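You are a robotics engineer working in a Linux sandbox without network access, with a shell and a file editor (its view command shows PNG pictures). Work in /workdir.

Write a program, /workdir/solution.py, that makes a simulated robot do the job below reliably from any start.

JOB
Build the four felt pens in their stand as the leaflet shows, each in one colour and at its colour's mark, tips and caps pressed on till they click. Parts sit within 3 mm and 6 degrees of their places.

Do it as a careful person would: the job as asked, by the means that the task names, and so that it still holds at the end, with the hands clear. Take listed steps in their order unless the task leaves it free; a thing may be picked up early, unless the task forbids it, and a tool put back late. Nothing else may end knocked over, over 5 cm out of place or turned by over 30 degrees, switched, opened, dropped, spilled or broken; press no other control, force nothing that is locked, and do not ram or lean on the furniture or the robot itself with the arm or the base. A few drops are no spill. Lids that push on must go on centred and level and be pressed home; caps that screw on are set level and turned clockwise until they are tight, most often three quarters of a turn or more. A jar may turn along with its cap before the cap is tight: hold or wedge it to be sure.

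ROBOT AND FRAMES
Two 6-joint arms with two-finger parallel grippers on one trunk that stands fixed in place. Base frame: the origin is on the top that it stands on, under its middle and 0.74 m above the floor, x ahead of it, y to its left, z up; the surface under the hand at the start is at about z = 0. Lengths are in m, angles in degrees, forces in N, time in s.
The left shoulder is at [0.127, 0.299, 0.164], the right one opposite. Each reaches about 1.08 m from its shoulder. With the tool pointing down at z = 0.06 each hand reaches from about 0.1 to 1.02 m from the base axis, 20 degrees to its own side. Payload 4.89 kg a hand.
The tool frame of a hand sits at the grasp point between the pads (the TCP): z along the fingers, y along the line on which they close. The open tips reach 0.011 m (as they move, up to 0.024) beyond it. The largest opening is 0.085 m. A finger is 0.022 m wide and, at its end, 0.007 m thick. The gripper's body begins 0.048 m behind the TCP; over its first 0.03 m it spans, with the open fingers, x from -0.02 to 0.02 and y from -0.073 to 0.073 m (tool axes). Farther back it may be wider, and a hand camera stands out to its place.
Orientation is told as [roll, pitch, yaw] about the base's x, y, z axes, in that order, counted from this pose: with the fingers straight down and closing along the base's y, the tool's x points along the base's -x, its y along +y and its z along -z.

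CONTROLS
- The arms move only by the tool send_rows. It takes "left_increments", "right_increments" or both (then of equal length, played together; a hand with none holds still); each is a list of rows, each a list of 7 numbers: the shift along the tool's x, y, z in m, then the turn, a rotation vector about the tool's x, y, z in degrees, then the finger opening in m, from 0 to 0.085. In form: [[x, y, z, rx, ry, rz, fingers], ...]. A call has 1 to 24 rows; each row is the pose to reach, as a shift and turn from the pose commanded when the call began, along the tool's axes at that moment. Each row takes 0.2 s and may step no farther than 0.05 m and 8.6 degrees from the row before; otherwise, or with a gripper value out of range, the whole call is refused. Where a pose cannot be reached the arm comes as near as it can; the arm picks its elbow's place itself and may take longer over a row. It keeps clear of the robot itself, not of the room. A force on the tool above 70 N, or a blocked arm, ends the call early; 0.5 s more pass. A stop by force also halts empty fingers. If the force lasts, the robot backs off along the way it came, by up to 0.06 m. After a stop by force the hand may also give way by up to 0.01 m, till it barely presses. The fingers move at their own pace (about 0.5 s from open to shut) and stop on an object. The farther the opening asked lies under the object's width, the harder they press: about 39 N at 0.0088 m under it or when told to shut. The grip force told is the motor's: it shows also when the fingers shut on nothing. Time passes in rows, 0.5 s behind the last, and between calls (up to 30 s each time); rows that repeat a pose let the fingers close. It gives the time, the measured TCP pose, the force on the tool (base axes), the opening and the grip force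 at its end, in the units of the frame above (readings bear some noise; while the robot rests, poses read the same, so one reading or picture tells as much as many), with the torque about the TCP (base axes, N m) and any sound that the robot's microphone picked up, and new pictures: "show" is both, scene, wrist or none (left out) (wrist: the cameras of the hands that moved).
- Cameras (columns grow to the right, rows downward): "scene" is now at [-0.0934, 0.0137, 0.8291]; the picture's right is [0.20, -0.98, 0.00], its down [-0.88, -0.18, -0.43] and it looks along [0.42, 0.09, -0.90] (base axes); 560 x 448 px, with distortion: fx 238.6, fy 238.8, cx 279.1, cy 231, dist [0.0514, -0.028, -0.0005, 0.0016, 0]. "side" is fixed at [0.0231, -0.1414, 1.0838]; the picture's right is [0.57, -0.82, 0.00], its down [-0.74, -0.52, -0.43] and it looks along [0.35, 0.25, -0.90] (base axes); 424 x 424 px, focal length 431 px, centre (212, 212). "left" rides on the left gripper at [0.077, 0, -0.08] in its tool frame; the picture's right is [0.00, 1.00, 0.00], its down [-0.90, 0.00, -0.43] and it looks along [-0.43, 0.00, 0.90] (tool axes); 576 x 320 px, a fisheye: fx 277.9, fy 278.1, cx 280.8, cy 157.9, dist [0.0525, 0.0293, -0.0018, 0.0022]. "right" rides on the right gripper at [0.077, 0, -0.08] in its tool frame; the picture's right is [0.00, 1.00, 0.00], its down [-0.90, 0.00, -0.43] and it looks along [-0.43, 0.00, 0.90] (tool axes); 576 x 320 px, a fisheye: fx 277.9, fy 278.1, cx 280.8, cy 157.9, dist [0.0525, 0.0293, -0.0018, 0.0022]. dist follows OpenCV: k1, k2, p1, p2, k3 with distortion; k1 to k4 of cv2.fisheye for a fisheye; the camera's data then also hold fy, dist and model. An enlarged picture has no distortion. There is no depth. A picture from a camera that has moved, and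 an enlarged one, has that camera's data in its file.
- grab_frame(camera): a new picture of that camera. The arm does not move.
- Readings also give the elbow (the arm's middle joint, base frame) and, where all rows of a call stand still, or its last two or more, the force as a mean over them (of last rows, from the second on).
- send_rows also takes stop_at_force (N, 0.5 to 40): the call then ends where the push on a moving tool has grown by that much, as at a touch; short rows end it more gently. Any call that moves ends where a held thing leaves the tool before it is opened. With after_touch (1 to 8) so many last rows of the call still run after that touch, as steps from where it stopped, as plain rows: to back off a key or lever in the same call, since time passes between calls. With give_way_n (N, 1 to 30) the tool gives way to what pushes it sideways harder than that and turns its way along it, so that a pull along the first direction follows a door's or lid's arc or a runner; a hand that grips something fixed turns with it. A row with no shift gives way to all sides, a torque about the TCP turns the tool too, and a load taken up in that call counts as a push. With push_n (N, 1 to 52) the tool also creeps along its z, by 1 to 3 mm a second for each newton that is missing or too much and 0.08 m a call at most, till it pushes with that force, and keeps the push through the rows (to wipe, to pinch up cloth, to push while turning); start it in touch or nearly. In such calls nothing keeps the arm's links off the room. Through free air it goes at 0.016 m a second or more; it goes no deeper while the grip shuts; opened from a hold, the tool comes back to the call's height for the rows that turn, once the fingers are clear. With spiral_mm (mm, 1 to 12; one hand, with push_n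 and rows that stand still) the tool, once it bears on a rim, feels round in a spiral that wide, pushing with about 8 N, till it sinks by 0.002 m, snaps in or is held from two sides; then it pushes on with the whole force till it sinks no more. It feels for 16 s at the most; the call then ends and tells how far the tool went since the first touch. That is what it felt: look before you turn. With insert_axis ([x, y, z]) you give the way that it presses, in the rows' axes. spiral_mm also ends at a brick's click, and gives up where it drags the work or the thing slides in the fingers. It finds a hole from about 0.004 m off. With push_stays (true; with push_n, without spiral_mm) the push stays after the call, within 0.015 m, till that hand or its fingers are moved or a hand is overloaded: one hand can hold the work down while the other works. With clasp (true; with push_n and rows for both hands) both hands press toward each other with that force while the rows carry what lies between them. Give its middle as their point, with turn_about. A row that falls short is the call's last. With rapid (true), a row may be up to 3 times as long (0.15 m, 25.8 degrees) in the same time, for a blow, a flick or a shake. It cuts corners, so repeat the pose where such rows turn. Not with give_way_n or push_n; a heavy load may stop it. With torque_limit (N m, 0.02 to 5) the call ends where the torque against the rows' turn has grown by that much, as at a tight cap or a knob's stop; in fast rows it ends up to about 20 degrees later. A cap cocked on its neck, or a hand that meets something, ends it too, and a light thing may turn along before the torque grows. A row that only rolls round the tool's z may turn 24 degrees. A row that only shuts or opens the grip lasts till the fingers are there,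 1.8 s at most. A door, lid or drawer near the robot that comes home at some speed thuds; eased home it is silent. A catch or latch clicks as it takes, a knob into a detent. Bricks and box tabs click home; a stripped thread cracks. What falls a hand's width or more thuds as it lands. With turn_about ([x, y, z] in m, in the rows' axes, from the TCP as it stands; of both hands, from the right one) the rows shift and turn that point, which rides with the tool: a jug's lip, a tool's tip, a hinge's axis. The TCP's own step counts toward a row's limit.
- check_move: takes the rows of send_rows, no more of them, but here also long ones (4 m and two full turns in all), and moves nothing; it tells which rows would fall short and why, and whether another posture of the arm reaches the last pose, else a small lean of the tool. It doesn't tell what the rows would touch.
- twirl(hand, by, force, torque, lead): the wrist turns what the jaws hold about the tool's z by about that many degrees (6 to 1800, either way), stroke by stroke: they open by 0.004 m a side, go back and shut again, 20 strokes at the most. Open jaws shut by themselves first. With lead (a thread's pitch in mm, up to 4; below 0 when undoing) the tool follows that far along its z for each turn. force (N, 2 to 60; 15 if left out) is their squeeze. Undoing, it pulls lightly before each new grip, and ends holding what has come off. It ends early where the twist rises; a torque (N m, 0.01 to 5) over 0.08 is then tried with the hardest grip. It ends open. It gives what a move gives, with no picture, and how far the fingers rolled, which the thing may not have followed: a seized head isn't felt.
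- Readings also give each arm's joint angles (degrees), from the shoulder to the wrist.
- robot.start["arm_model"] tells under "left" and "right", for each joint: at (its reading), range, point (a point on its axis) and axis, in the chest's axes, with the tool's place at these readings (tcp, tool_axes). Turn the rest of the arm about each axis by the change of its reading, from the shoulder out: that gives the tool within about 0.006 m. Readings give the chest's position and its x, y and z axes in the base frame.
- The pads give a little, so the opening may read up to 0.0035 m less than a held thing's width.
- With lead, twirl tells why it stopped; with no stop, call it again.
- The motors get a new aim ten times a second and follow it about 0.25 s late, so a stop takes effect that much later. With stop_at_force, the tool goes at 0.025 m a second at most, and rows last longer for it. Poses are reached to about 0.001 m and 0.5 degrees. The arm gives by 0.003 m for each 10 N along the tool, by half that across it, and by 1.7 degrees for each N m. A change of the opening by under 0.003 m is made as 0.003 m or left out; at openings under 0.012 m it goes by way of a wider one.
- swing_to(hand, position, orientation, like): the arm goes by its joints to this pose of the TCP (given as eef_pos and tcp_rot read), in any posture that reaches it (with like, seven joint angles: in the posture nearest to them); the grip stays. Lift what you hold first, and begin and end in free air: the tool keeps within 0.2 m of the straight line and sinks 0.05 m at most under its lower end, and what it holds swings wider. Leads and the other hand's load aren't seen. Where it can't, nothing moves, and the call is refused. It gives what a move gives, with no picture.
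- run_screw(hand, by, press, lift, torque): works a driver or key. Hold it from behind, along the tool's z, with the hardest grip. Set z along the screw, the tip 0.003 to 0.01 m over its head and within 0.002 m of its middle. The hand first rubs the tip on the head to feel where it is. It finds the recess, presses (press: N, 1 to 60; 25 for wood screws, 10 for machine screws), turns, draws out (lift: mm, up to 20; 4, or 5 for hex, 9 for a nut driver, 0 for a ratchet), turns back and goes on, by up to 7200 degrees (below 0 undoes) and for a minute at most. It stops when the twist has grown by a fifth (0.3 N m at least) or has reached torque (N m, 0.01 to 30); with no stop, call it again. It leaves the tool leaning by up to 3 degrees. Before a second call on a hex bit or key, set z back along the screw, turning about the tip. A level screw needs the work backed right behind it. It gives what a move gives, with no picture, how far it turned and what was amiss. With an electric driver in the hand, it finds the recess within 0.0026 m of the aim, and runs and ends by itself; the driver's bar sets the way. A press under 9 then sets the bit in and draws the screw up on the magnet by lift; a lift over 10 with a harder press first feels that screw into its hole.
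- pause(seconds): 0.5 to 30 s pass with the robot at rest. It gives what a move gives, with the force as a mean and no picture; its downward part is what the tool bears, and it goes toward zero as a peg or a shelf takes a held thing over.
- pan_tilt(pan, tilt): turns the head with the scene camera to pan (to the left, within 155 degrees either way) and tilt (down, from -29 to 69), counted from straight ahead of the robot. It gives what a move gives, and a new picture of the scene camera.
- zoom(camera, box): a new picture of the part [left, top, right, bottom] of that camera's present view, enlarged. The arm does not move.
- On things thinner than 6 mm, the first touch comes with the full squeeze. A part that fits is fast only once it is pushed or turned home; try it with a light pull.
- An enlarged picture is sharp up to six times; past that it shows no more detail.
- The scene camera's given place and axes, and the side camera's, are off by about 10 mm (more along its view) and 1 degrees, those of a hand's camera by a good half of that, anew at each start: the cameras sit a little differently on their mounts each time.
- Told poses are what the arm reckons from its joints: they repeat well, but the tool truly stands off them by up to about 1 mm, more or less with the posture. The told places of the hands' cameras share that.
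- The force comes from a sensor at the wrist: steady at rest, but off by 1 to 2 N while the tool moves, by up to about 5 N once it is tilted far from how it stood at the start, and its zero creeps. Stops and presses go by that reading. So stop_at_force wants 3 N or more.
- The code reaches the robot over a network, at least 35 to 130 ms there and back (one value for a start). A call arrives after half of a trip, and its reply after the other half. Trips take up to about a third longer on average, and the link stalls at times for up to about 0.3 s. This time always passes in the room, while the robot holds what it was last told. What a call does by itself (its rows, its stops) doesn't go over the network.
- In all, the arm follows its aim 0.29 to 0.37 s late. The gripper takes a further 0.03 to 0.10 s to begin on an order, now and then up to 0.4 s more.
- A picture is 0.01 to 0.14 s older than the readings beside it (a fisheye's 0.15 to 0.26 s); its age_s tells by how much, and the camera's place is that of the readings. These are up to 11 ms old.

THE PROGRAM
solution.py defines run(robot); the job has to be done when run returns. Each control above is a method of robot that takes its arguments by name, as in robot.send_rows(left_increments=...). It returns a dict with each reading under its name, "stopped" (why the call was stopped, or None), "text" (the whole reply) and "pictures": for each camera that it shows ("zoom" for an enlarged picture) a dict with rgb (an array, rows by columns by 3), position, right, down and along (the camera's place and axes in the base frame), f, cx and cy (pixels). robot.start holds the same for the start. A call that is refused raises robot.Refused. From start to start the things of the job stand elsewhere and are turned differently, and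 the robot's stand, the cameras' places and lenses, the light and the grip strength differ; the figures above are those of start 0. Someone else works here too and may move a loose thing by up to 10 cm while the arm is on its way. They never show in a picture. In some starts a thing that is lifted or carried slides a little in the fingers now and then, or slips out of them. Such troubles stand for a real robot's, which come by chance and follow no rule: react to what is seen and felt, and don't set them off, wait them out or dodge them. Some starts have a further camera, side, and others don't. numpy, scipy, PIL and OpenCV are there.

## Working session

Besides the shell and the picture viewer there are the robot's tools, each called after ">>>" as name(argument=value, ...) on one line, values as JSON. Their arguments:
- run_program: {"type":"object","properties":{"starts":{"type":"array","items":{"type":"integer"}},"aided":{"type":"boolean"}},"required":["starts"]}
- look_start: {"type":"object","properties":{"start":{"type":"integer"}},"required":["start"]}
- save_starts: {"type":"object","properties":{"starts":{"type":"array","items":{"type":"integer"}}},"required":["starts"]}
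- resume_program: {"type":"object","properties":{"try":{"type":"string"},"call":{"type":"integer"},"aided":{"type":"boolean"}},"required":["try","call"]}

Start 0 reads:
t: 0.0
left_eef_pos: [0.5553, 0.5406, 0.3194]
left_tcp_rot: [0.0, 0.0, 0.0]
left_force: [0.0, 0.0, 0.0]
left_torque: [0.0, 0.0, 0.0]
left_grip_width: 0.0853
left_grasp_force: 0.1
left_joint angles: [-28.9, 0.1, 0.0, 93.9, 94.0, 90.0, -28.9]
left_elbow: [0.064, 0.4139, 0.5891]
right_eef_pos: [0.4742, -0.0235, 0.3462]
right_tcp_rot: [0.0, 0.0, 0.0]
right_force: [0.0, 0.0, 0.0]
right_torque: [0.0, 0.0, 0.0]
right_grip_width: 0.0853
right_grasp_force: 0.1
right_joint angles: [30.2, 8.9, 0.0, 80.5, 89.4, 90.0, 30.2]
right_elbow: [0.1128, -0.381, 0.5841]
chest position: [-0.0, -0.0, 0.1639]
chest axes: [[1.0, 0.0, 0.0], [0.0, 1.0, 0.0], [0.0, 0.0, 1.0]]
head pan, tilt: [11.6, 64.3]
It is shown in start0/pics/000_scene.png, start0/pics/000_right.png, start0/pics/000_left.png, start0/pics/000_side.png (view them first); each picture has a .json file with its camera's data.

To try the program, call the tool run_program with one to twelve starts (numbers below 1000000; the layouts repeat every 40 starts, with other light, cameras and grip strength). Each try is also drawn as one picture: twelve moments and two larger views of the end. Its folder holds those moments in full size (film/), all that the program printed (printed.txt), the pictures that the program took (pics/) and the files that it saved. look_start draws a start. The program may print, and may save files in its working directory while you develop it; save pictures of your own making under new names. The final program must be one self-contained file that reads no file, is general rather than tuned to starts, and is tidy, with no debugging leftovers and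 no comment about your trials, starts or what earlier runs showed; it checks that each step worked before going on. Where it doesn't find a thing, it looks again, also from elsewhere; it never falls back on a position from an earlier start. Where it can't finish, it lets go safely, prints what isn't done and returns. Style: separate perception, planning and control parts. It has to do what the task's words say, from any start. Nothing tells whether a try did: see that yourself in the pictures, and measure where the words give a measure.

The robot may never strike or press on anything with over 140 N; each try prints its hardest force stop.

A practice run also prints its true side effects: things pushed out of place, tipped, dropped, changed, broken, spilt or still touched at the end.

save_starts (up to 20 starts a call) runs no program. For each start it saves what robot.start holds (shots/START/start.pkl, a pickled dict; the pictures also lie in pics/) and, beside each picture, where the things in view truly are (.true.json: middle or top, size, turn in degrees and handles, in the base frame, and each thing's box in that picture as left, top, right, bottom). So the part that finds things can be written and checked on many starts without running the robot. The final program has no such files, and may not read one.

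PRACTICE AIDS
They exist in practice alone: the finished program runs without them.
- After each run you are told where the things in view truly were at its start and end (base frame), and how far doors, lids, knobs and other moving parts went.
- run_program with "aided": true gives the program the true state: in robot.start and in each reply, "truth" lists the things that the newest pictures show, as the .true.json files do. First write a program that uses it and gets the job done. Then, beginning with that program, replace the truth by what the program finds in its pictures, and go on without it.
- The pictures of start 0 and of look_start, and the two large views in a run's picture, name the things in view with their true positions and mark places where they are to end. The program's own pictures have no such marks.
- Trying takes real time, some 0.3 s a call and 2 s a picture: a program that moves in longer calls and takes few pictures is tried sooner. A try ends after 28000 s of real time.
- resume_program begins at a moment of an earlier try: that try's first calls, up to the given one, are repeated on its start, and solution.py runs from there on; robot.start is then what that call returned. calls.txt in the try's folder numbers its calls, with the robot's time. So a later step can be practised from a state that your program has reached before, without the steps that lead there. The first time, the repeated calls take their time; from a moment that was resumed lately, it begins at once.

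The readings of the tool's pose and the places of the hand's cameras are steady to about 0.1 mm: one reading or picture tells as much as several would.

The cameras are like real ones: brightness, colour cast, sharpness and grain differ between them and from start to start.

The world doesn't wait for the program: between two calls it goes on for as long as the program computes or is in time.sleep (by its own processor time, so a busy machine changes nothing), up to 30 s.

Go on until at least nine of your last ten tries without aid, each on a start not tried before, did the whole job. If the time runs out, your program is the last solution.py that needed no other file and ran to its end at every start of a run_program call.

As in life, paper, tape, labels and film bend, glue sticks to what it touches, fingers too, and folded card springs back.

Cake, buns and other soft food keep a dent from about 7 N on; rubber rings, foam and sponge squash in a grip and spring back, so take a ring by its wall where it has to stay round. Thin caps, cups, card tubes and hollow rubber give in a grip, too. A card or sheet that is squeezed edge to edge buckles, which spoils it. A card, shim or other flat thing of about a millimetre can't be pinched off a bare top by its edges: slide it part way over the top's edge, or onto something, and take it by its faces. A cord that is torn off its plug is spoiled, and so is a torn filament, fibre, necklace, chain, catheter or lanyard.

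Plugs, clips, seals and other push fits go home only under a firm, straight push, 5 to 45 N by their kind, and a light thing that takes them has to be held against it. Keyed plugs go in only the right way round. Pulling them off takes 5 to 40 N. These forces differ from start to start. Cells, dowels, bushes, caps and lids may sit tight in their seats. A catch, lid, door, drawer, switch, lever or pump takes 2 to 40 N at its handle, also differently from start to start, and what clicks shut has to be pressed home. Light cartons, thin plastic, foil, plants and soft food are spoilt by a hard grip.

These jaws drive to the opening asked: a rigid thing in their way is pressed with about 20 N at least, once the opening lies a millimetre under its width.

```bash
cd /workdir; ls -laR . | head -50; cat start0/pics/*.json; nproc; free -g
```

```text
.:
total 16
drwxr-xr-x  4 agent agent 4096 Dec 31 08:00 .
drwxr-xr-x 22 root  root  4096 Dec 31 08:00 ..
drwxr-xr-x  2 agent agent 4096 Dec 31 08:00 pics
drwxr-xr-x  3 agent agent 4096 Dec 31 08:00 start0

./pics:
total 8
drwxr-xr-x 2 agent agent 4096 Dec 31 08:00 .
drwxr-xr-x 4 agent agent 4096 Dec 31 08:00 ..

./start0:
total 12
drwxr-xr-x 3 agent agent 4096 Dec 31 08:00 .
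drwxr-xr-x 4 agent agent 4096 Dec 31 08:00 ..
drwxr-xr-x 2 agent agent 4096 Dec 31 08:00 pics

./start0/pics:
total 1152
drwxr-xr-x 2 agent agent   4096 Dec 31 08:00 .
drwxr-xr-x 3 agent agent   4096 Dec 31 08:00 ..
-rw-r--r-- 1 agent agent    272 Jan  1  1970 000_left.json
-rw-r--r-- 1 agent agent 228611 Jan  1  1970 000_left.png
-rw-r--r-- 1 agent agent    271 Jan  1  1970 000_right.json
-rw-r--r-- 1 agent agent 261653 Jan  1  1970 000_right.png
-rw-r--r-- 1 agent agent    276 Jan  1  1970 000_scene.json
-rw-r--r-- 1 agent agent 373063 Jan  1  1970 000_scene.png
-rw-r--r-- 1 agent agent    196 Jan  1  1970 000_side.json
-rw-r--r-- 1 agent agent 282939 Jan  1  1970 000_side.png
{"position": [0.4791, 0.5406, 0.3994], "right": [-0.0006, 1.0, 0.0016], "down": [0.9026, -0.0001, 0.4305], "along": [0.4305, 0.0017, -0.9026], "f": 277.9, "cx": 280.8, "cy": 157.9, "fy": 278.1, "dist": [0.0525, 0.0293, -0.0018, 0.0022], "model": "fisheye", "age_s": 0.226}{"position": [0.3976, -0.0236, 0.4259], "right": [-0.0009, 1.0, 0.0007], "down": [0.9026, 0.0005, 0.4305], "along": [0.4305, 0.001, -0.9026], "f": 277.9, "cx": 280.8, "cy": 157.9, "fy": 278.1, "dist": [0.0525, 0.0293, -0.0018, 0.0022], "model": "fisheye", "age_s": 0.188}{"position": [-0.0934, 0.0137, 0.8291], "right": [0.201, -0.9796, 0.0], "down": [-0.8829, -0.1812, -0.4332], "along": [0.4244, 0.0871, -0.9013], "f": 238.6, "cx": 279.1, "cy": 231.0, "fy": 238.8, "dist": [0.0514, -0.028, -0.0005, 0.0016, 0], "model": "radial", "age_s": 0.023}{"position": [0.0231, -0.1414, 1.0838], "right": [0.5725, -0.8199, 0.0], "down": [-0.74, -0.5168, -0.4305], "along": [0.353, 0.2465, -0.9026], "f": 430.8, "cx": 212.0, "cy": 212.0, "age_s": 0.129}2
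               total        used        free      shared  buff/cache   available
Mem:               3           0           3           0           0           3
Swap:              0           0           0
```

View /workdir/start0/pics/000_scene.png

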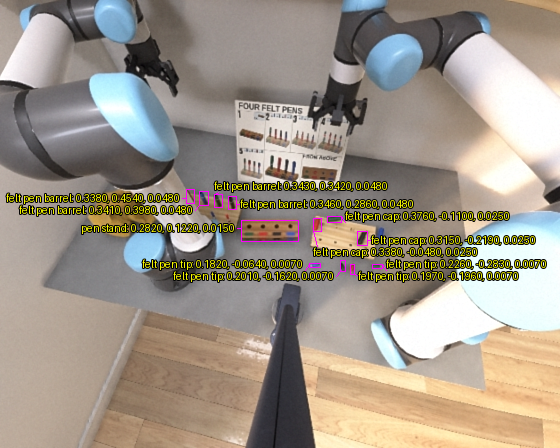

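View /workdir/start0/pics/000_right.png

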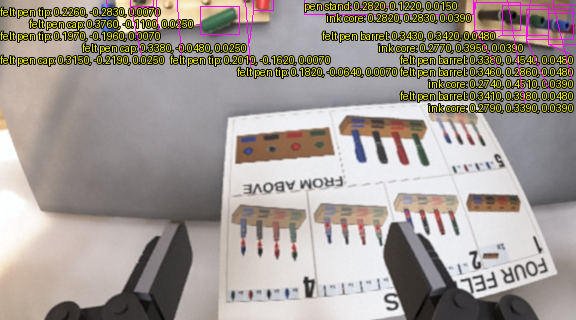

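View /workdir/start0/pics/000_left.png

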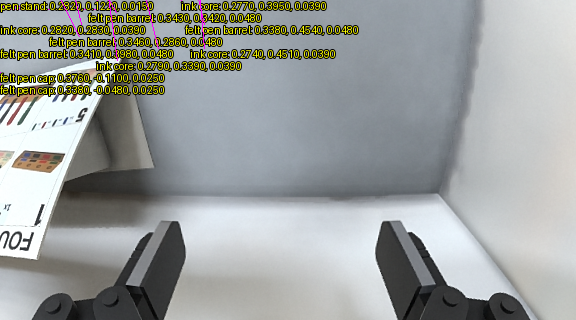

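View /workdir/start0/pics/000_side.png

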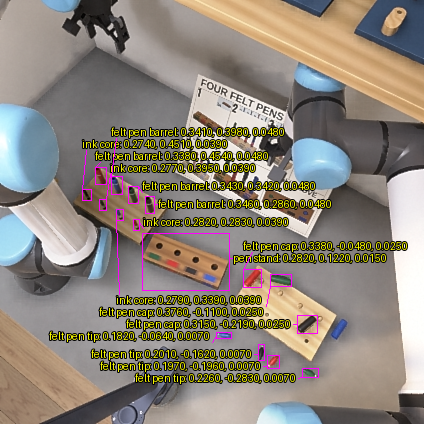

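>>> save_starts(starts=[0,1,2,3,4,5,6,7,8,9,10,11,12,13,14,15,16,17,18,19])

```text
shots/0: start.pkl, pics/000_scene.true.json, pics/000_right.true.json, pics/000_left.true.json, pics/000_side.true.json
shots/1: start.pkl, pics/000_scene.true.json, pics/000_right.true.json, pics/000_left.true.json, pics/000_side.true.json
shots/2: start.pkl, pics/000_scene.true.json, pics/000_right.true.json, pics/000_left.true.json, pics/000_side.true.json
shots/3: start.pkl, pics/000_scene.true.json, pics/000_right.true.json, pics/000_left.true.json, pics/000_side.true.json
shots/4: start.pkl, pics/000_scene.true.json, pics/000_right.true.json, pics/000_left.true.json, pics/000_side.true.json
shots/5: start.pkl, pics/000_scene.true.json, pics/000_right.true.json, pics/000_left.true.json, pics/000_side.true.json
shots/6: start.pkl, pics/000_scene.true.json, pics/000_right.true.json, pics/000_left.true.json, pics/000_side.true.json
shots/7: start.pkl, pics/000_scene.true.json, pics/000_right.true.json, pics/000_left.true.json, pics/000_side.true.json
shots/8: start.pkl, pics/000_scene.true.json, pics/000_right.true.json, pics/000_left.true.json, pics/000_side.true.json
shots/9: start.pkl, pics/000_scene.true.json, pics/000_right.true.json, pics/000_left.true.json, pics/000_side.true.json
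shots/10: start.pkl, pics/000_scene.true.json, pics/000_right.true.json, pics/000_left.true.json, pics/000_side.true.json
shots/11: start.pkl, pics/000_scene.true.json, pics/000_right.true.json, pics/000_left.true.json, pics/000_side.true.json
shots/12: start.pkl, pics/000_scene.true.json, pics/000_right.true.json, pics/000_left.true.json, pics/000_side.true.json
shots/13: start.pkl, pics/000_scene.true.json, pics/000_right.true.json, pics/000_left.true.json, pics/000_side.true.json
shots/14: start.pkl, pics/000_scene.true.json, pics/000_right.true.json, pics/000_left.true.json, pics/000_side.true.json
shots/15: start.pkl, pics/000_scene.true.json, pics/000_right.true.json, pics/000_left.true.json, pics/000_side.true.json
shots/16: start.pkl, pics/000_scene.true.json, pics/000_right.true.json, pics/000_left.true.json, pics/000_side.true.json
shots/17: start.pkl, pics/000_scene.true.json, pics/000_right.true.json, pics/000_left.true.json, pics/000_side.true.json
shots/18: start.pkl, pics/000_scene.true.json, pics/000_right.true.json, pics/000_left.true.json, pics/000_side.true.json
shots/19: start.pkl, pics/000_scene.true.json, pics/000_right.true.json, pics/000_left.true.json, pics/000_side.true.json
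```

```bash
cd /workdir; ls -R shots | head -40; cat shots/0/pics/*scene.true.json; python3 -V; python3 -c "import cv2,scipy,numpy;print(cv2.__version__,scipy.__version__,numpy.__version__)"; pip list 2>/dev/null
```

```text
shots:
0
1
10
11
12
13
14
15
16
17
18
19
2
3
4
5
6
7
8
9

shots/0:
pics
start.pkl

shots/0/pics:
000_left.json
000_left.png
000_left.true.json
000_right.json
000_right.png
000_right.true.json
000_scene.json
000_scene.png
000_scene.true.json
000_side.json
000_side.png
000_side.true.json

{"time_s": 0.0, "things": [{"name": "pen stand", "centre": [0.282, 0.122, 0.015], "size": [0.212, 0.076, 0.03], "yaw": -77.0, "tilt": 0, "foot_top_z": [0.0, 0.03], "box": [241, 220, 298, 241]}, {"name": "felt pen barrel", "centre": [0.343, 0.342, 0.048], "size": [0.017, 0.017, 0.088], "yaw": -88.0, "tilt": 0, "foot_top_z": [0.004, 0.092], "box": [214, 194, 222, 207]}, {"name": "ink core", "centre": [0.277, 0.395, 0.039], "size": [0.009, 0.009, 0.069], "yaw": -88.0, "tilt": 0, "foot_top_z": [0.004, 0.073]}, {"name": "felt pen barrel", "centre": [0.338, 0.454, 0.048], "size": [0.017, 0.017, 0.088], "yaw": -88.0, "tilt": 0, "foot_top_z": [0.004, 0.092], "box": [186, 189, 194, 203]}, {"name": "ink core", "centre": [0.282, 0.283, 0.039], "size": [0.009, 0.009, 0.069], "yaw": -88.0, "tilt": 0, "foot_top_z": [0.004, 0.073]}, {"name": "felt pen barrel", "centre": [0.346, 0.286, 0.048], "size": [0.017, 0.017, 0.088], "yaw": -88.0, "tilt": 0, "foot_top_z": [0.004, 0.092], "box": [228, 196, 236, 209]}, {"name": "ink core", "centre": [0.274, 0.451, 0.039], "size": [0.009, 0.009, 0.069], "yaw": -88.0, "tilt": 0, "foot_top_z": [0.004, 0.073]}, {"name": "felt pen barrel", "centre": [0.341, 0.398, 0.048], "size": [0.017, 0.017, 0.088], "yaw": -88.0, "tilt": 0, "foot_top_z": [0.004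, 0.092], "box": [199, 191, 208, 205]}, {"name": "ink core", "centre": [0.279, 0.339, 0.039], "size": [0.009, 0.009, 0.069], "yaw": -88.0, "tilt": 0, "foot_top_z": [0.004, 0.073]}, {"name": "felt pen tip", "centre": [0.226, -0.283, 0.007], "size": [0.014, 0.014, 0.039], "yaw": -79.0, "tilt": 90, "foot_top_z": [0.0, 0.014], "box": [372, 264, 382, 268]}, {"name": "felt pen cap", "centre": [0.376, -0.11, 0.025], "size": [0.021, 0.019, 0.05], "yaw": 20.0, "tilt": 90, "foot_top_z": [0.016, 0.034], "box": [327, 216, 341, 222]}, {"name": "felt pen tip", "centre": [0.197, -0.196, 0.007], "size": [0.014, 0.014, 0.039], "yaw": 169.0, "tilt": 90, "foot_top_z": [0.0, 0.014], "box": [350, 264, 354, 274]}, {"name": "felt pen cap", "centre": [0.338, -0.048, 0.025], "size": [0.021, 0.019, 0.05], "yaw": -97.0, "tilt": 89, "foot_top_z": [0.016, 0.035], "box": [313, 218, 321, 231]}, {"name": "felt pen tip", "centre": [0.201, -0.162, 0.007], "size": [0.014, 0.014, 0.039], "yaw": 19.0, "tilt": 90, "foot_top_z": [0.0, 0.014], "box": [340, 260, 345, 271]}, {"name": "felt pen cap", "centre": [0.315, -0.219, 0.025], "size": [0.021, 0.019, 0.05], "yaw": -108.0, "tilt": 89, "foot_top_z": [0.016, 0.035], "box": [357, 231, 367, 245]}, {"name": "felt pen tip", "centre": [0.182, -0.064, 0.007], "size": [0.014, 0.014, 0.039], "yaw": 115.0, "tilt": 90, "foot_top_z": [0.0, 0.014], "box": [309, 263, 320, 267]}]}Python 3.13.15
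4.12.0 1.16.1 2.3.5
```

```bash
cd /workdir; python3 -c "
import pickle,json,glob
s=pickle.load(open('shots/0/start.pkl','rb'))
for k,v in s.items():
    if k=='pictures':
        for c,p in v.items(): print(c,{a:(b if a!='rgb' else b.shape) for a,b in p.items()})
    else: print(k,v)
for st in range(4):
  seen={}
  for f in glob.glob(f'shots/{st}/pics/*.true.json'):
    for t in json.load(open(f))['things']:
        t.pop('box',None)
        seen[(t['name'],tuple(t['centre']))]=t
  print(st)
  for k in sorted(seen): print(seen[k])
"
python3 -c "
from PIL import Image
W=Image.new('RGB',(560*3,448*3))
for i in range(9):
    W.paste(Image.open(f'/workdir/shots/{i}/pics/000_scene.png'),(560*(i%3),448*(i//3)))
W.save('/tmp/a.png')
W=Image.new('RGB',(424*4,424*3))
for i in range(12):
    W.paste(Image.open(f'/workdir/shots/{i}/pics/000_side.png'),(424*(i%4),424*(i//4)))
W.save('/tmp/b.png')
"
```

```text
stopped None
text t: 0.0
left_eef_pos: [0.5553, 0.5406, 0.3194]
left_tcp_rot: [0.0, 0.0, 0.0]
left_force: [0.0, 0.0, 0.0]
left_torque: [0.0, 0.0, 0.0]
left_grip_width: 0.0853
left_grasp_force: 0.1
left_joint angles: [-28.9, 0.1, 0.0, 93.9, 94.0, 90.0, -28.9]
left_elbow: [0.064, 0.4139, 0.5891]
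right_eef_pos: [0.4742, -0.0235, 0.3462]
right_tcp_rot: [0.0, 0.0, 0.0]
right_force: [0.0, 0.0, 0.0]
right_torque: [0.0, 0.0, 0.0]
right_grip_width: 0.0853
right_grasp_force: 0.1
right_joint angles: [30.2, 8.9, 0.0, 80.5, 89.4, 90.0, 30.2]
right_elbow: [0.1128, -0.381, 0.5841]
chest position: [-0.0, -0.0, 0.1639]
chest axes: [[1.0, 0.0, 0.0], [0.0, 1.0, 0.0], [0.0, 0.0, 1.0]]
head pan, tilt: [11.6, 64.3]
t 0.0
left_eef_pos [0.5553, 0.5406, 0.3194]
left_tcp_rot [0.0, 0.0, 0.0]
left_force [0.0, 0.0, 0.0]
left_torque [0.0, 0.0, 0.0]
left_grip_width 0.0853
left_grasp_force 0.1
left_joint angles [-28.9, 0.1, 0.0, 93.9, 94.0, 90.0, -28.9]
left_elbow [0.064, 0.4139, 0.5891]
right_eef_pos [0.4742, -0.0235, 0.3462]
right_tcp_rot [0.0, 0.0, 0.0]
right_force [0.0, 0.0, 0.0]
right_torque [0.0, 0.0, 0.0]
right_grip_width 0.0853
right_grasp_force 0.1
right_joint angles [30.2, 8.9, 0.0, 80.5, 89.4, 90.0, 30.2]
right_elbow [0.1128, -0.381, 0.5841]
chest position [-0.0, -0.0, 0.1639]
chest axes [[1.0, 0.0, 0.0], [0.0, 1.0, 0.0], [0.0, 0.0, 1.0]]
head pan, tilt [11.6, 64.3]
scene {'position': array([-0.0934,  0.0137,  0.8291]), 'right': array([ 0.201 , -0.9796,  0.    ]), 'down': array([-0.8829, -0.1812, -0.4332]), 'along': array([ 0.4244,  0.0871, -0.9013]), 'f': 238.6, 'cx': 279.1, 'cy': 231.0, 'fy': 238.8, 'dist': array([ 0.0514, -0.028 , -0.0005,  0.0016,  0.    ]), 'model': 'radial', 'age_s': 0.023, 'rgb': (448, 560, 3)}
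right {'position': array([ 0.3976, -0.0236,  0.4259]), 'right': array([-9.e-04,  1.e+00,  7.e-04]), 'down': array([9.026e-01, 5.000e-04, 4.305e-01]), 'along': array([ 0.4305,  0.001 , -0.9026]), 'f': 277.9, 'cx': 280.8, 'cy': 157.9, 'fy': 278.1, 'dist': array([ 0.0525,  0.0293, -0.0018,  0.0022]), 'model': 'fisheye', 'age_s': 0.188, 'rgb': (320, 576, 3)}
left {'position': array([0.4791, 0.5406, 0.3994]), 'right': array([-6.0e-04,  1.0e+00,  1.6e-03]), 'down': array([ 9.026e-01, -1.000e-04,  4.305e-01]), 'along': array([ 0.4305,  0.0017, -0.9026]), 'f': 277.9, 'cx': 280.8, 'cy': 157.9, 'fy': 278.1, 'dist': array([ 0.0525,  0.0293, -0.0018,  0.0022]), 'model': 'fisheye', 'age_s': 0.226, 'rgb': (320, 576, 3)}
side {'position': array([ 0.0231, -0.1414,  1.0838]), 'right': array([ 0.5725, -0.8199,  0.    ]), 'down': array([-0.74  , -0.5168, -0.4305]), 'along': array([ 0.353 ,  0.2465, -0.9026]), 'f': 430.8, 'cx': 212.0, 'cy': 212.0, 'age_s': 0.129, 'rgb': (424, 424, 3)}
arm_model {'left': {'at': [-28.92, 0.11, 0.0, 93.92, 94.02, 90.03, -28.91], 'range': [[-170.0, 170.0], [-95.0, 112.0], [0.0, 0.0], [2.0, 164.0], [-66.0, 273.0], [-170.0, 170.0], [-175.0, 175.0]], 'point': [[0.06, 0.42, 0.0], [0.1267, 0.2992, 0.0], [0.1267, 0.2992, 0.0], [0.0641, 0.4143, 0.425], [0.4064, 0.6034, 0.3975], [0.4678, 0.4922, 0.3975], [0.5553, 0.5406, 0.2975]], 'axis': [[0.0, 0.0, -1.0], [-0.4836, 0.8753, 0.0], [0.0, 0.0, 0.0], [-0.4836, 0.8753, 0.0], [0.4836, -0.8753, 0.0], [0.8753, 0.4836, -0.0001], [0.0003, -0.0005, 1.0]], 'slides': [False, False, False, False, False, False, False], 'tcp': [0.5552, 0.5407, 0.1555], 'tool_axes': [[-1.0, -0.0001, 0.0003], [-0.0001, 1.0, 0.0005], [-0.0003, 0.0005, -1.0]]}, 'right': {'at': [30.25, 8.88, 0.0, 80.51, 89.38, 90.0, 30.23], 'range': [[-170.0, 170.0], [-95.0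, 112.0], [0.0, 0.0], [2.0, 164.0], [-66.0, 273.0], [-170.0, 170.0], [-175.0, 175.0]], 'point': [[0.06, -0.42, 0.0], [-0.0095, -0.3008, 0.0], [-0.0095, -0.3008, 0.0], [0.1131, -0.3809, 0.4199], [0.4518, -0.1835, 0.4242], [0.3878, -0.0738, 0.4242], [0.4742, -0.0234, 0.3242]], 'axis': [[0.0, 0.0, 1.0], [-0.5037, 0.8639, 0.0], [0.0, 0.0, 0.0], [-0.5037, 0.8639, 0.0], [0.5037, -0.8639, 0.0], [-0.8639, -0.5037, 0.0], [0.0001, -0.0001, -1.0]], 'slides': [False, False, False, False, False, False, False], 'tcp': [0.4742, -0.0234, 0.1821], 'tool_axes': [[-1.0, -0.0002, -0.0001], [-0.0002, 1.0, -0.0001], [0.0001, -0.0001, -1.0]]}}
0
{'name': 'felt pen barrel', 'centre': [0.338, 0.454, 0.048], 'size': [0.017, 0.017, 0.088], 'yaw': -88.0, 'tilt': 0, 'foot_top_z': [0.004, 0.092]}
{'name': 'felt pen barrel', 'centre': [0.341, 0.398, 0.048], 'size': [0.017, 0.017, 0.088], 'yaw': -88.0, 'tilt': 0, 'foot_top_z': [0.004, 0.092]}
{'name': 'felt pen barrel', 'centre': [0.343, 0.342, 0.048], 'size': [0.017, 0.017, 0.088], 'yaw': -88.0, 'tilt': 0, 'foot_top_z': [0.004, 0.092]}
{'name': 'felt pen barrel', 'centre': [0.346, 0.286, 0.048], 'size': [0.017, 0.017, 0.088], 'yaw': -88.0, 'tilt': 0, 'foot_top_z': [0.004, 0.092]}
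{'name': 'felt pen cap', 'centre': [0.315, -0.219, 0.025], 'size': [0.021, 0.019, 0.05], 'yaw': -108.0, 'tilt': 89, 'foot_top_z': [0.016, 0.035]}
{'name': 'felt pen cap', 'centre': [0.338, -0.048, 0.025], 'size': [0.021, 0.019, 0.05], 'yaw': -97.0, 'tilt': 89, 'foot_top_z': [0.016, 0.035]}
{'name': 'felt pen cap', 'centre': [0.376, -0.11, 0.025], 'size': [0.021, 0.019, 0.05], 'yaw': 20.0, 'tilt': 90, 'foot_top_z': [0.016, 0.034]}
{'name': 'felt pen tip', 'centre': [0.182, -0.064, 0.007], 'size': [0.014, 0.014, 0.039], 'yaw': 115.0, 'tilt': 90, 'foot_top_z': [0.0, 0.014]}
{'name': 'felt pen tip', 'centre': [0.197, -0.196, 0.007], 'size': [0.014, 0.014, 0.039], 'yaw': 169.0, 'tilt': 90, 'foot_top_z': [0.0, 0.014]}
{'name': 'felt pen tip', 'centre': [0.201, -0.162, 0.007], 'size': [0.014, 0.014, 0.039], 'yaw': 19.0, 'tilt': 90, 'foot_top_z': [0.0, 0.014]}
{'name': 'felt pen tip', 'centre': [0.226, -0.283, 0.007], 'size': [0.014, 0.014, 0.039], 'yaw': -79.0, 'tilt': 90, 'foot_top_z': [0.0, 0.014]}
{'name': 'ink core', 'centre': [0.274, 0.451, 0.039], 'size': [0.009, 0.009, 0.069], 'yaw': -88.0, 'tilt': 0, 'foot_top_z': [0.004, 0.073]}
{'name': 'ink core', 'centre': [0.277, 0.395, 0.039], 'size': [0.009, 0.009, 0.069], 'yaw': -88.0, 'tilt': 0, 'foot_top_z': [0.004, 0.073]}
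{'name': 'ink core', 'centre': [0.279, 0.339, 0.039], 'size': [0.009, 0.009, 0.069], 'yaw': -88.0, 'tilt': 0, 'foot_top_z': [0.004, 0.073]}
{'name': 'ink core', 'centre': [0.282, 0.283, 0.039], 'size': [0.009, 0.009, 0.069], 'yaw': -88.0, 'tilt': 0, 'foot_top_z': [0.004, 0.073]}
{'name': 'pen stand', 'centre': [0.282, 0.122, 0.015], 'size': [0.212, 0.076, 0.03], 'yaw': -77.0, 'tilt': 0, 'foot_top_z': [0.0, 0.03]}
1
{'name': 'felt pen barrel', 'centre': [0.321, 0.179, 0.048], 'size': [0.017, 0.017, 0.088], 'yaw': -102.0, 'tilt': 0, 'foot_top_z': [0.004, 0.092]}
{'name': 'felt pen barrel', 'centre': [0.333, 0.233, 0.048], 'size': [0.017, 0.017, 0.088], 'yaw': -102.0, 'tilt': 0, 'foot_top_z': [0.004, 0.092]}
{'name': 'felt pen barrel', 'centre': [0.344, 0.288, 0.048], 'size': [0.017, 0.017, 0.088], 'yaw': -102.0, 'tilt': 0, 'foot_top_z': [0.004, 0.092]}
{'name': 'felt pen barrel', 'centre': [0.356, 0.343, 0.048], 'size': [0.017, 0.017, 0.088], 'yaw': -102.0, 'tilt': 0, 'foot_top_z': [0.004, 0.092]}
{'name': 'felt pen cap', 'centre': [0.335, -0.15, 0.025], 'size': [0.021, 0.019, 0.05], 'yaw': -76.0, 'tilt': 89, 'foot_top_z': [0.016, 0.035]}
{'name': 'felt pen cap', 'centre': [0.345, -0.207, 0.025], 'size': [0.021, 0.019, 0.05], 'yaw': 69.0, 'tilt': 89, 'foot_top_z': [0.016, 0.035]}
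{'name': 'felt pen cap', 'centre': [0.368, -0.26, 0.025], 'size': [0.021, 0.019, 0.05], 'yaw': 163.0, 'tilt': 89, 'foot_top_z': [0.016, 0.035]}
{'name': 'felt pen tip', 'centre': [0.187, -0.231, 0.007], 'size': [0.014, 0.014, 0.039], 'yaw': 65.0, 'tilt': 90, 'foot_top_z': [0.0, 0.014]}
{'name': 'felt pen tip', 'centre': [0.208, -0.327, 0.007], 'size': [0.014, 0.014, 0.039], 'yaw': 123.0, 'tilt': 90, 'foot_top_z': [0.0, 0.014]}
{'name': 'felt pen tip', 'centre': [0.283, -0.283, 0.027], 'size': [0.014, 0.014, 0.039], 'yaw': -90.0, 'tilt': 0, 'foot_top_z': [0.007, 0.046]}
{'name': 'felt pen tip', 'centre': [0.283, -0.171, 0.027], 'size': [0.014, 0.014, 0.039], 'yaw': -90.0, 'tilt': 0, 'foot_top_z': [0.007, 0.046]}
{'name': 'ink core', 'centre': [0.258, 0.192, 0.039], 'size': [0.009, 0.009, 0.069], 'yaw': -102.0, 'tilt': 0, 'foot_top_z': [0.004, 0.073]}
{'name': 'ink core', 'centre': [0.27, 0.247, 0.039], 'size': [0.009, 0.009, 0.069], 'yaw': -102.0, 'tilt': 0, 'foot_top_z': [0.004, 0.073]}
{'name': 'ink core', 'centre': [0.282, 0.302, 0.039], 'size': [0.009, 0.009, 0.069], 'yaw': -102.0, 'tilt': 0, 'foot_top_z': [0.004, 0.073]}
{'name': 'ink core', 'centre': [0.294, 0.356, 0.039], 'size': [0.009, 0.009, 0.069], 'yaw': -102.0, 'tilt': 0, 'foot_top_z': [0.004, 0.073]}
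{'name': 'pen stand', 'centre': [0.296, -0.016, 0.015], 'size': [0.212, 0.076, 0.03], 'yaw': 143.0, 'tilt': 0, 'foot_top_z': [0.0, 0.03]}
2
{'name': 'felt pen barrel', 'centre': [0.336, 0.303, 0.048], 'size': [0.017, 0.017, 0.088], 'yaw': -93.0, 'tilt': 0, 'foot_top_z': [0.004, 0.092]}
{'name': 'felt pen barrel', 'centre': [0.339, 0.359, 0.048], 'size': [0.017, 0.017, 0.088], 'yaw': -93.0, 'tilt': 0, 'foot_top_z': [0.004, 0.092]}
{'name': 'felt pen barrel', 'centre': [0.342, 0.415, 0.048], 'size': [0.017, 0.017, 0.088], 'yaw': -93.0, 'tilt': 0, 'foot_top_z': [0.004, 0.092]}
{'name': 'felt pen barrel', 'centre': [0.345, 0.471, 0.048], 'size': [0.017, 0.017, 0.088], 'yaw': -93.0, 'tilt': 0, 'foot_top_z': [0.004, 0.092]}
{'name': 'felt pen cap', 'centre': [0.328, -0.069, 0.025], 'size': [0.021, 0.019, 0.05], 'yaw': -31.0, 'tilt': 90, 'foot_top_z': [0.015, 0.035]}
{'name': 'felt pen cap', 'centre': [0.332, -0.133, 0.025], 'size': [0.021, 0.019, 0.05], 'yaw': 15.0, 'tilt': 90, 'foot_top_z': [0.015, 0.036]}
{'name': 'felt pen cap', 'centre': [0.348, -0.183, 0.041], 'size': [0.021, 0.019, 0.05], 'yaw': 0.0, 'tilt': 0, 'foot_top_z': [0.016, 0.066]}
{'name': 'felt pen tip', 'centre': [0.201, -0.066, 0.007], 'size': [0.014, 0.014, 0.039], 'yaw': 74.0, 'tilt': 90, 'foot_top_z': [0.0, 0.014]}
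{'name': 'felt pen tip', 'centre': [0.205, -0.164, 0.007], 'size': [0.014, 0.014, 0.039], 'yaw': 157.0, 'tilt': 90, 'foot_top_z': [0.0, 0.014]}
{'name': 'felt pen tip', 'centre': [0.208, -0.247, 0.007], 'size': [0.014, 0.014, 0.039], 'yaw': -59.0, 'tilt': 90, 'foot_top_z': [0.0, 0.014]}
{'name': 'felt pen tip', 'centre': [0.215, -0.106, 0.007], 'size': [0.014, 0.014, 0.039], 'yaw': -25.0, 'tilt': 90, 'foot_top_z': [0.0, 0.014]}
{'name': 'ink core', 'centre': [0.272, 0.307, 0.039], 'size': [0.009, 0.009, 0.069], 'yaw': -93.0, 'tilt': 0, 'foot_top_z': [0.004, 0.073]}
{'name': 'ink core', 'centre': [0.275, 0.363, 0.039], 'size': [0.009, 0.009, 0.069], 'yaw': -93.0, 'tilt': 0, 'foot_top_z': [0.004, 0.073]}
{'name': 'ink core', 'centre': [0.278, 0.419, 0.039], 'size': [0.009, 0.009, 0.069], 'yaw': -93.0, 'tilt': 0, 'foot_top_z': [0.004, 0.073]}
{'name': 'ink core', 'centre': [0.281, 0.475, 0.039], 'size': [0.009, 0.009, 0.069], 'yaw': -93.0, 'tilt': 0, 'foot_top_z': [0.004, 0.073]}
{'name': 'pen stand', 'centre': [0.337, 0.179, 0.015], 'size': [0.212, 0.076, 0.03], 'yaw': 9.0, 'tilt': 0, 'foot_top_z': [0.0, 0.03]}
3
{'name': 'felt pen barrel', 'centre': [0.326, 0.408, 0.048], 'size': [0.017, 0.017, 0.088], 'yaw': -80.0, 'tilt': 0, 'foot_top_z': [0.004, 0.092]}
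{'name': 'felt pen barrel', 'centre': [0.336, 0.353, 0.048], 'size': [0.017, 0.017, 0.088], 'yaw': -80.0, 'tilt': 0, 'foot_top_z': [0.004, 0.092]}
{'name': 'felt pen barrel', 'centre': [0.345, 0.298, 0.048], 'size': [0.017, 0.017, 0.088], 'yaw': -80.0, 'tilt': 0, 'foot_top_z': [0.004, 0.092]}
{'name': 'felt pen barrel', 'centre': [0.355, 0.243, 0.048], 'size': [0.017, 0.017, 0.088], 'yaw': -80.0, 'tilt': 0, 'foot_top_z': [0.004, 0.092]}
{'name': 'felt pen cap', 'centre': [0.348, -0.177, 0.041], 'size': [0.021, 0.019, 0.05], 'yaw': 0.0, 'tilt': 0, 'foot_top_z': [0.016, 0.066]}
{'name': 'felt pen cap', 'centre': [0.376, -0.118, 0.025], 'size': [0.021, 0.019, 0.05], 'yaw': -136.0, 'tilt': 89, 'foot_top_z': [0.015, 0.035]}
{'name': 'felt pen cap', 'centre': [0.392, -0.267, 0.009], 'size': [0.021, 0.019, 0.05], 'yaw': 176.0, 'tilt': 90, 'foot_top_z': [-0.004, 0.022]}
{'name': 'felt pen tip', 'centre': [0.217, -0.313, 0.007], 'size': [0.014, 0.014, 0.039], 'yaw': -77.0, 'tilt': 90, 'foot_top_z': [0.0, 0.014]}
{'name': 'felt pen tip', 'centre': [0.218, -0.115, 0.007], 'size': [0.014, 0.014, 0.039], 'yaw': 18.0, 'tilt': 90, 'foot_top_z': [0.0, 0.014]}
{'name': 'felt pen tip', 'centre': [0.23, -0.227, 0.007], 'size': [0.014, 0.014, 0.039], 'yaw': 63.0, 'tilt': 90, 'foot_top_z': [0.0, 0.014]}
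{'name': 'felt pen tip', 'centre': [0.236, -0.164, 0.007], 'size': [0.014, 0.014, 0.039], 'yaw': 58.0, 'tilt': 90, 'foot_top_z': [0.0, 0.014]}
{'name': 'ink core', 'centre': [0.263, 0.397, 0.039], 'size': [0.009, 0.009, 0.069], 'yaw': -80.0, 'tilt': 0, 'foot_top_z': [0.004, 0.073]}
{'name': 'ink core', 'centre': [0.272, 0.342, 0.039], 'size': [0.009, 0.009, 0.069], 'yaw': -80.0, 'tilt': 0, 'foot_top_z': [0.004, 0.073]}
{'name': 'ink core', 'centre': [0.282, 0.287, 0.039], 'size': [0.009, 0.009, 0.069], 'yaw': -80.0, 'tilt': 0, 'foot_top_z': [0.004, 0.073]}
{'name': 'ink core', 'centre': [0.292, 0.232, 0.039], 'size': [0.009, 0.009, 0.069], 'yaw': -80.0, 'tilt': 0, 'foot_top_z': [0.004, 0.073]}
{'name': 'pen stand', 'centre': [0.301, 0.094, 0.015], 'size': [0.212, 0.076, 0.03], 'yaw': -15.0, 'tilt': 0, 'foot_top_z': [0.0, 0.03]}
```

View /tmp/a.png

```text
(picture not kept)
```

View /tmp/b.png

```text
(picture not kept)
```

```bash
cd /workdir; cat > solution.py <<'EOF'
import numpy as np
from PIL import Image
def run(robot):
    print(robot.start.get('truth'))
    print([m for m in dir(robot) if not m.startswith('_')])
    # tool x = -base x ; tool y = base y ; tool z = -base z
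    rows=[[0.1*(i+1)/6,-0.15*(i+1)/6,0,0,0,0,0.085] for i in range(6)]
    lrows=[[0.15*(i+1)/6,-0.2*(i+1)/6,0,0,0,0,0.085] for i in range(6)]
    r=robot.send_rows(right_increments=rows,left_increments=lrows,show='both')
    print(r['text'])
    for box in ([230,95,350,195],[232,98,292,146],[288,100,348,148],[232,140,292,188],[288,142,348,190],[235,205,305,255],[300,205,395,281],[175,180,250,240]):
        z=robot.zoom(camera='scene',box=box)
        print(z['text'], {k:(v if k!='rgb' else v.shape) for k,v in z['pictures']['zoom'].items()})
EOF
```

```text
(no output)
```

>>> run_program(starts=[0], aided=true)

```text
start 0: the program ran to its end; ended at 2 s after 9 calls; force stops 0; side effects: none; picture: runs/002_start0/film.png
truly, at the start (base frame, m): pen stand middle [0.282, 0.122, 0.015], turned -77.0 degrees; felt pen barrel middle [0.343, 0.342, 0.048], turned -88.0 degrees; ink core middle [0.277, 0.395, 0.039], turned -88.0 degrees; felt pen barrel middle [0.338, 0.454, 0.048], turned -88.0 degrees; ink core middle [0.282, 0.283, 0.039], turned -88.0 degrees; felt pen barrel middle [0.346, 0.286, 0.048], turned -88.0 degrees; ink core middle [0.274, 0.451, 0.039], turned -88.0 degrees; felt pen barrel middle [0.341, 0.398, 0.048], turned -88.0 degrees; ink core middle [0.279, 0.339, 0.039], turned -88.0 degrees; felt pen tip middle [0.226, -0.283, 0.007], turned -79.0 degrees; felt pen cap middle [0.376, -0.11, 0.025], turned 20.0 degrees; felt pen tip middle [0.197, -0.196, 0.007], turned 169.0 degrees; felt pen cap middle [0.338, -0.048, 0.025], turned -97.0 degrees; felt pen tip middle [0.201, -0.162, 0.007], turned 19.0 degrees; felt pen cap middle [0.315, -0.219, 0.025], turned -108.0 degrees; felt pen tip middle [0.182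, -0.064, 0.007], turned 115.0 degrees
truly, at the end (base frame, m): pen stand middle [0.282, 0.122, 0.015], turned -77.0 degrees; felt pen barrel middle [0.343, 0.342, 0.048], turned -88.0 degrees; ink core middle [0.277, 0.395, 0.039], turned -88.0 degrees; felt pen barrel middle [0.338, 0.454, 0.048], turned -88.0 degrees; ink core middle [0.282, 0.283, 0.039], turned -88.0 degrees; felt pen barrel middle [0.346, 0.286, 0.048], turned -88.0 degrees; ink core middle [0.274, 0.451, 0.039], turned -88.0 degrees; felt pen barrel middle [0.341, 0.398, 0.048], turned -88.0 degrees; ink core middle [0.279, 0.339, 0.039], turned -88.0 degrees; felt pen tip middle [0.226, -0.283, 0.007], turned -79.0 degrees; felt pen cap middle [0.376, -0.11, 0.025], turned 20.0 degrees; felt pen tip middle [0.197, -0.196, 0.007], turned 169.0 degrees; felt pen cap middle [0.338, -0.048, 0.025], turned -97.0 degrees; felt pen tip middle [0.201, -0.162, 0.007], turned 19.0 degrees; felt pen cap middle [0.315, -0.219, 0.025], turned -108.0 degrees; felt pen tip middle [0.182, -0.064, 0.007], turned 115.0 degrees
], [0.0, 0.0, 1.0]]
head pan, tilt: [11.6, 64.3]
4.54 times; it has an f, cx and cy of its own {'position': array([-0.0935,  0.0137,  0.8291]), 'right': array([ 0.201 , -0.9796,  0.    ]), 'down': array([-0.8829, -0.1812, -0.4332]), 'along': array([ 0.4244,  0.0871, -0.9013]), 'f': 1082.1, 'cx': 231.4, 'cy': 607.4, 'age_s': 0.039, 'rgb': (445, 560, 3)}
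9.40 times; it has an f, cx and cy of its own {'position': array([-0.0935,  0.0137,  0.8291]), 'right': array([ 0.201 , -0.9796,  0.    ]), 'down': array([-0.8829, -0.1812, -0.4332]), 'along': array([ 0.4244,  0.0871, -0.9013]), 'f': 2242.5, 'cx': 439.9, 'cy': 1234.7, 'age_s': 0.033, 'rgb': (445, 560, 3)}
9.43 times; it has an f, cx and cy of its own {'position': array([-0.0934,  0.0137,  0.8291]), 'right': array([ 0.201 , -0.9796,  0.    ]), 'down': array([-0.8829, -0.1812, -0.4332]), 'along': array([ 0.4244,  0.0871, -0.9013]), 'f': 2249.1, 'cx': -82.3, 'cy': 1217.7, 'age_s': 0.026, 'rgb': (445, 560, 3)}
9.36 times; it has an f, cx and cy of its own {'position': array([-0.0934,  0.0137,  0.8291]), 'right': array([ 0.201 , -0.9796,  0.    ]), 'down': array([-0.8829, -0.1812, -0.4332]), 'along': array([ 0.4244,  0.0871, -0.9013]), 'f': 2232.5, 'cx': 439.6, 'cy': 845.6, 'age_s': 0.053, 'rgb': (445, 560, 3)}
9.36 times; it has an f, cx and cy of its own {'position': array([-0.0934,  0.0137,  0.8291]), 'right': array([ 0.201 , -0.9796,  0.    ]), 'down': array([-0.8829, -0.1812, -0.4332]), 'along': array([ 0.4244,  0.0871, -0.9013]), 'f': 2232.2, 'cx': -81.2, 'cy': 825.7, 'age_s': 0.047, 'rgb': (445, 560, 3)}
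8.00 times; it has an f, cx and cy of its own {'position': array([-0.0934,  0.0137,  0.8291]), 'right': array([ 0.201 , -0.9796,  0.    ]), 'down': array([-0.8829, -0.1812, -0.4332]), 'along': array([ 0.4244,  0.0871, -0.9013]), 'f': 1909.6, 'cx': 352.8, 'cy': 230.7, 'age_s': 0.031, 'rgb': (445, 560, 3)}
5.88 times; it has an f, cx and cy of its own {'position': array([-0.0934,  0.0137,  0.8291]), 'right': array([ 0.201 , -0.9796,  0.    ]), 'down': array([-0.8829, -0.1812, -0.4332]), 'along': array([ 0.4244,  0.0871, -0.9013]), 'f': 1402.5, 'cx': -117.7, 'cy': 152.5, 'age_s': 0.024, 'rgb': (445, 560, 3)}
7.45 times; it has an f, cx and cy of its own {'position': array([-0.0934,  0.0137,  0.8291]), 'right': array([ 0.201 , -0.9796,  0.    ]), 'down': array([-0.8829, -0.1812, -0.4332]), 'along': array([ 0.4244,  0.0871, -0.9013]), 'f': 1778.5, 'cx': 773.6, 'cy': 378.5, 'age_s': 0.051, 'rgb': (445, 560, 3)}
```

```bash
cd /workdir; ls -R runs | head -60; head -c 5000 runs/002_start0/printed.txt; cat runs/002_start0/calls.txt
cat > mont.py <<'EOF'
import sys
from PIL import Image
def mont(files,out,cols=3,scale=1):
    ims=[Image.open(f).convert('RGB') for f in files]
    ims=[i.resize((int(i.width*scale),int(i.height*scale)),Image.LANCZOS) for i in ims]
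    w=max(i.width for i in ims);h=max(i.height for i in ims)
    rows=(len(ims)+cols-1)//cols
    W=Image.new('RGB',(w*min(cols,len(ims)),h*rows))
    for k,i in enumerate(ims): W.paste(i,(w*(k%cols),h*(k//cols)))
    W.save(out)
if __name__=='__main__':
    mont(sys.argv[4:],sys.argv[1],int(sys.argv[2]),float(sys.argv[3]))
EOF
python3 mont.py /tmp/a.png 3 1 runs/002_start0/pics/*zoom*.png runs/002_start0/pics/001_right.png
```

```text
runs:
002_start0

runs/002_start0:
calls.txt
film
film.png
pics
printed.txt
solution.py

runs/002_start0/film:
00_0s.png
01_0s.png
02_0s.png
03_2s.png
04_2s.png
05_2s.png
06_2s.png
07_2s.png
08_2s.png
09_2s.png
10_2s.png
11_2s.png

runs/002_start0/pics:
000_left.json
000_left.png
000_right.json
000_right.png
000_scene.json
000_scene.png
000_side.json
000_side.png
001_left.json
001_left.png
001_right.json
001_right.png
001_scene.json
001_scene.png
002_zoom.json
002_zoom.png
003_zoom.json
003_zoom.png
004_zoom.json
004_zoom.png
005_zoom.json
005_zoom.png
006_zoom.json
006_zoom.png
007_zoom.json
007_zoom.png
008_zoom.json
008_zoom.png
009_zoom.json
009_zoom.png
[{'name': 'pen stand', 'centre': [0.282, 0.122, 0.015], 'size': [0.212, 0.076, 0.03], 'yaw': -77.0, 'tilt': 0, 'foot_top_z': [0.0, 0.03]}, {'name': 'felt pen barrel', 'centre': [0.343, 0.342, 0.048], 'size': [0.017, 0.017, 0.088], 'yaw': -88.0, 'tilt': 0, 'foot_top_z': [0.004, 0.092]}, {'name': 'ink core', 'centre': [0.277, 0.395, 0.039], 'size': [0.009, 0.009, 0.069], 'yaw': -88.0, 'tilt': 0, 'foot_top_z': [0.004, 0.073]}, {'name': 'felt pen barrel', 'centre': [0.338, 0.454, 0.048], 'size': [0.017, 0.017, 0.088], 'yaw': -88.0, 'tilt': 0, 'foot_top_z': [0.004, 0.092]}, {'name': 'ink core', 'centre': [0.282, 0.283, 0.039], 'size': [0.009, 0.009, 0.069], 'yaw': -88.0, 'tilt': 0, 'foot_top_z':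 [0.004, 0.073]}, {'name': 'felt pen barrel', 'centre': [0.346, 0.286, 0.048], 'size': [0.017, 0.017, 0.088], 'yaw': -88.0, 'tilt': 0, 'foot_top_z': [0.004, 0.092]}, {'name': 'ink core', 'centre': [0.274, 0.451, 0.039], 'size': [0.009, 0.009, 0.069], 'yaw': -88.0, 'tilt': 0, 'foot_top_z': [0.004, 0.073]}, {'name': 'felt pen barrel', 'centre': [0.341, 0.398, 0.048], 'size': [0.017, 0.017, 0.088], 'yaw': -88.0, 'tilt': 0, 'foot_top_z': [0.004, 0.092]}, {'name': 'ink core', 'centre': [0.279, 0.339, 0.039], 'size': [0.009, 0.009, 0.069], 'yaw': -88.0, 'tilt': 0, 'foot_top_z': [0.004, 0.073]}, {'name': 'felt pen tip', 'centre': [0.226, -0.283, 0.007], 'size': [0.014, 0.014, 0.039], 'yaw': -79.0, 'tilt': 90, 'foot_top_z': [0.0, 0.014]}, {'name': 'felt pen cap', 'centre': [0.376, -0.11, 0.025], 'size': [0.021, 0.019, 0.05], 'yaw': 20.0, 'tilt': 90, 'foot_top_z': [0.016, 0.034]}, {'name': 'felt pen tip', 'centre': [0.197, -0.196, 0.007], 'size': [0.014, 0.014, 0.039], 'yaw': 169.0, 'tilt': 90, 'foot_top_z': [0.0, 0.014]}, {'name': 'felt pen cap', 'centre': [0.338, -0.048, 0.025], 'size': [0.021, 0.019, 0.05], 'yaw': -97.0, 'tilt': 89, 'foot_top_z': [0.016, 0.035]}, {'name': 'felt pen tip', 'centre': [0.201, -0.162, 0.007], 'size': [0.014, 0.014, 0.039], 'yaw': 19.0, 'tilt': 90, 'foot_top_z': [0.0, 0.014]}, {'name': 'felt pen cap', 'centre': [0.315, -0.219, 0.025], 'size': [0.021, 0.019, 0.05], 'yaw': -108.0, 'tilt': 89, 'foot_top_z': [0.016, 0.035]}, {'name': 'felt pen tip', 'centre': [0.182, -0.064, 0.007], 'size': [0.014, 0.014, 0.039], 'yaw': 115.0, 'tilt': 90, 'foot_top_z': [0.0, 0.014]}]
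['Refused', 'start']
t: 2.0
left_eef_pos: [0.4053, 0.3407, 0.3194]
left_tcp_rot: [0.2, -0.1, 0.0]
left_force: [0.2, 0.6, -0.3]
left_torque: [-0.08, 0.03, -0.01]
left_grip_width: 0.0853
left_grasp_force: 0.0
left_joint angles: [-9.2, -22.8, 0.0, 112.0, 89.4, 90.2, -9.2]
left_elbow: [-0.1011, 0.387, 0.556]
right_eef_pos: [0.3739, -0.1737, 0.3456]
right_tcp_rot: [0.1, 0.0, 0.0]
right_force: [0.3, -0.1, 0.0]
right_torque: [0.04, 0.06, 0.0]
right_grip_width: 0.0853
right_grasp_force: 0.0
right_joint angles: [18.4, -15.9, 0.0, 103.7, 87.9, 89.9, 18.4]
right_elbow: [-0.053, -0.4499, 0.5731]
left joints allow a turn about the tool's z of: [160.0, -180.0]
right joints allow a turn about the tool's z of: [150.0, -190.0]
chest position: [-0.0001, -0.0, 0.1639]
chest axes: [[1.0, 0.0, 0.0], [0.0, 1.0, 0.0], [0.0, 0.0, 1.0]]
head pan, tilt: [11.6, 64.3]
4.54 times; it has an f, cx and cy of its own {'position': array([-0.0935,  0.0137,  0.8291]), 'right': array([ 0.201 , -0.9796,  0.    ]), 'down': array([-0.8829, -0.1812, -0.4332]), 'along': array([ 0.4244,  0.0871, -0.9013]), 'f': 1082.1, 'cx': 231.4, 'cy': 607.4, 'age_s': 0.039, 'rgb': (445, 560, 3)}
9.40 times; it has an f, cx and cy of its own {'position': array([-0.0935,  0.0137,  0.8291]), 'right': array([ 0.201 , -0.9796,  0.    ]), 'down': array([-0.8829, -0.1812, -0.4332]), 'along': array([ 0.4244,  0.0871, -0.9013]), 'f': 2242.5, 'cx': 439.9, 'cy': 1234.7, 'age_s': 0.033, 'rgb': (445, 560, 3)}
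9.43 times; it has an f, cx and cy of its own {'position': array([-0.0934,  0.0137,  0.8291]), 'right': array([ 0.201 , -0.9796,  0.    ]), 'down': array([-0.8829, -0.1812, -0.4332]), 'along': array([ 0.4244,  0.0871, -0.9013]), 'f': 2249.1, 'cx': -82.3, 'cy': 1217.7, 'age_s': 0.026, 'rgb': (445, 560, 3)}
9.36 times; it has an f, cx and cy of its own {'position': array([-0.0934,  0.0137,  0.8291]), 'right': array([ 0.201 , -0.9796,  0.    ]), 'down': array([-0.8829, -0.1812, -0.4332]), 'along': array([ 0.4244,  0.0871, -0.9013]), 'f': 2232.5, 'cx': 439.6, 'cy': 845.6, 'age_s': 0.053, 'rgb': (445, 560, 3)}
9.36 times; it has an f, cx and cy of its own {'position': array([-0.0934,  0.0137,  0.8291]), 'right': array([ 0.201 , -0.9796,  0.    ]), 'down': array([-0.8829, -0.1812, -0.4332]), 'along': array([ 0.4244,  0.0871, -0.9013]), 'f': 2232.2, 'cx': -81.2, 'cy': 825.7, 'age_s': 0.047, 'rgb': (445, 560, 3)}
8.00 times; it has an f, cx and cy of its own {'position': array([-0.0934,  0.0137,  0.8291]), 'right': array([ 0.201 , -0.9796,  0.    ]), 'down': array([-0.8829, -0.1812, -0.4332]), 'along': array([ 0.4244,  0.0871, -0.9013]), 'f': 1909.6, 'cx': 352.8, 'cy': 230.7, 'age_s': 0.031, 'rgb': (445, 560, 3)1 2.0 s send_rows
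2 2.0 s zoom
3 2.1 s zoom
4 2.2 s zoom
5 2.2 s zoom
6 2.3 s zoom
7 2.3 s zoom
8 2.4 s zoom
9 2.5 s zoom
```

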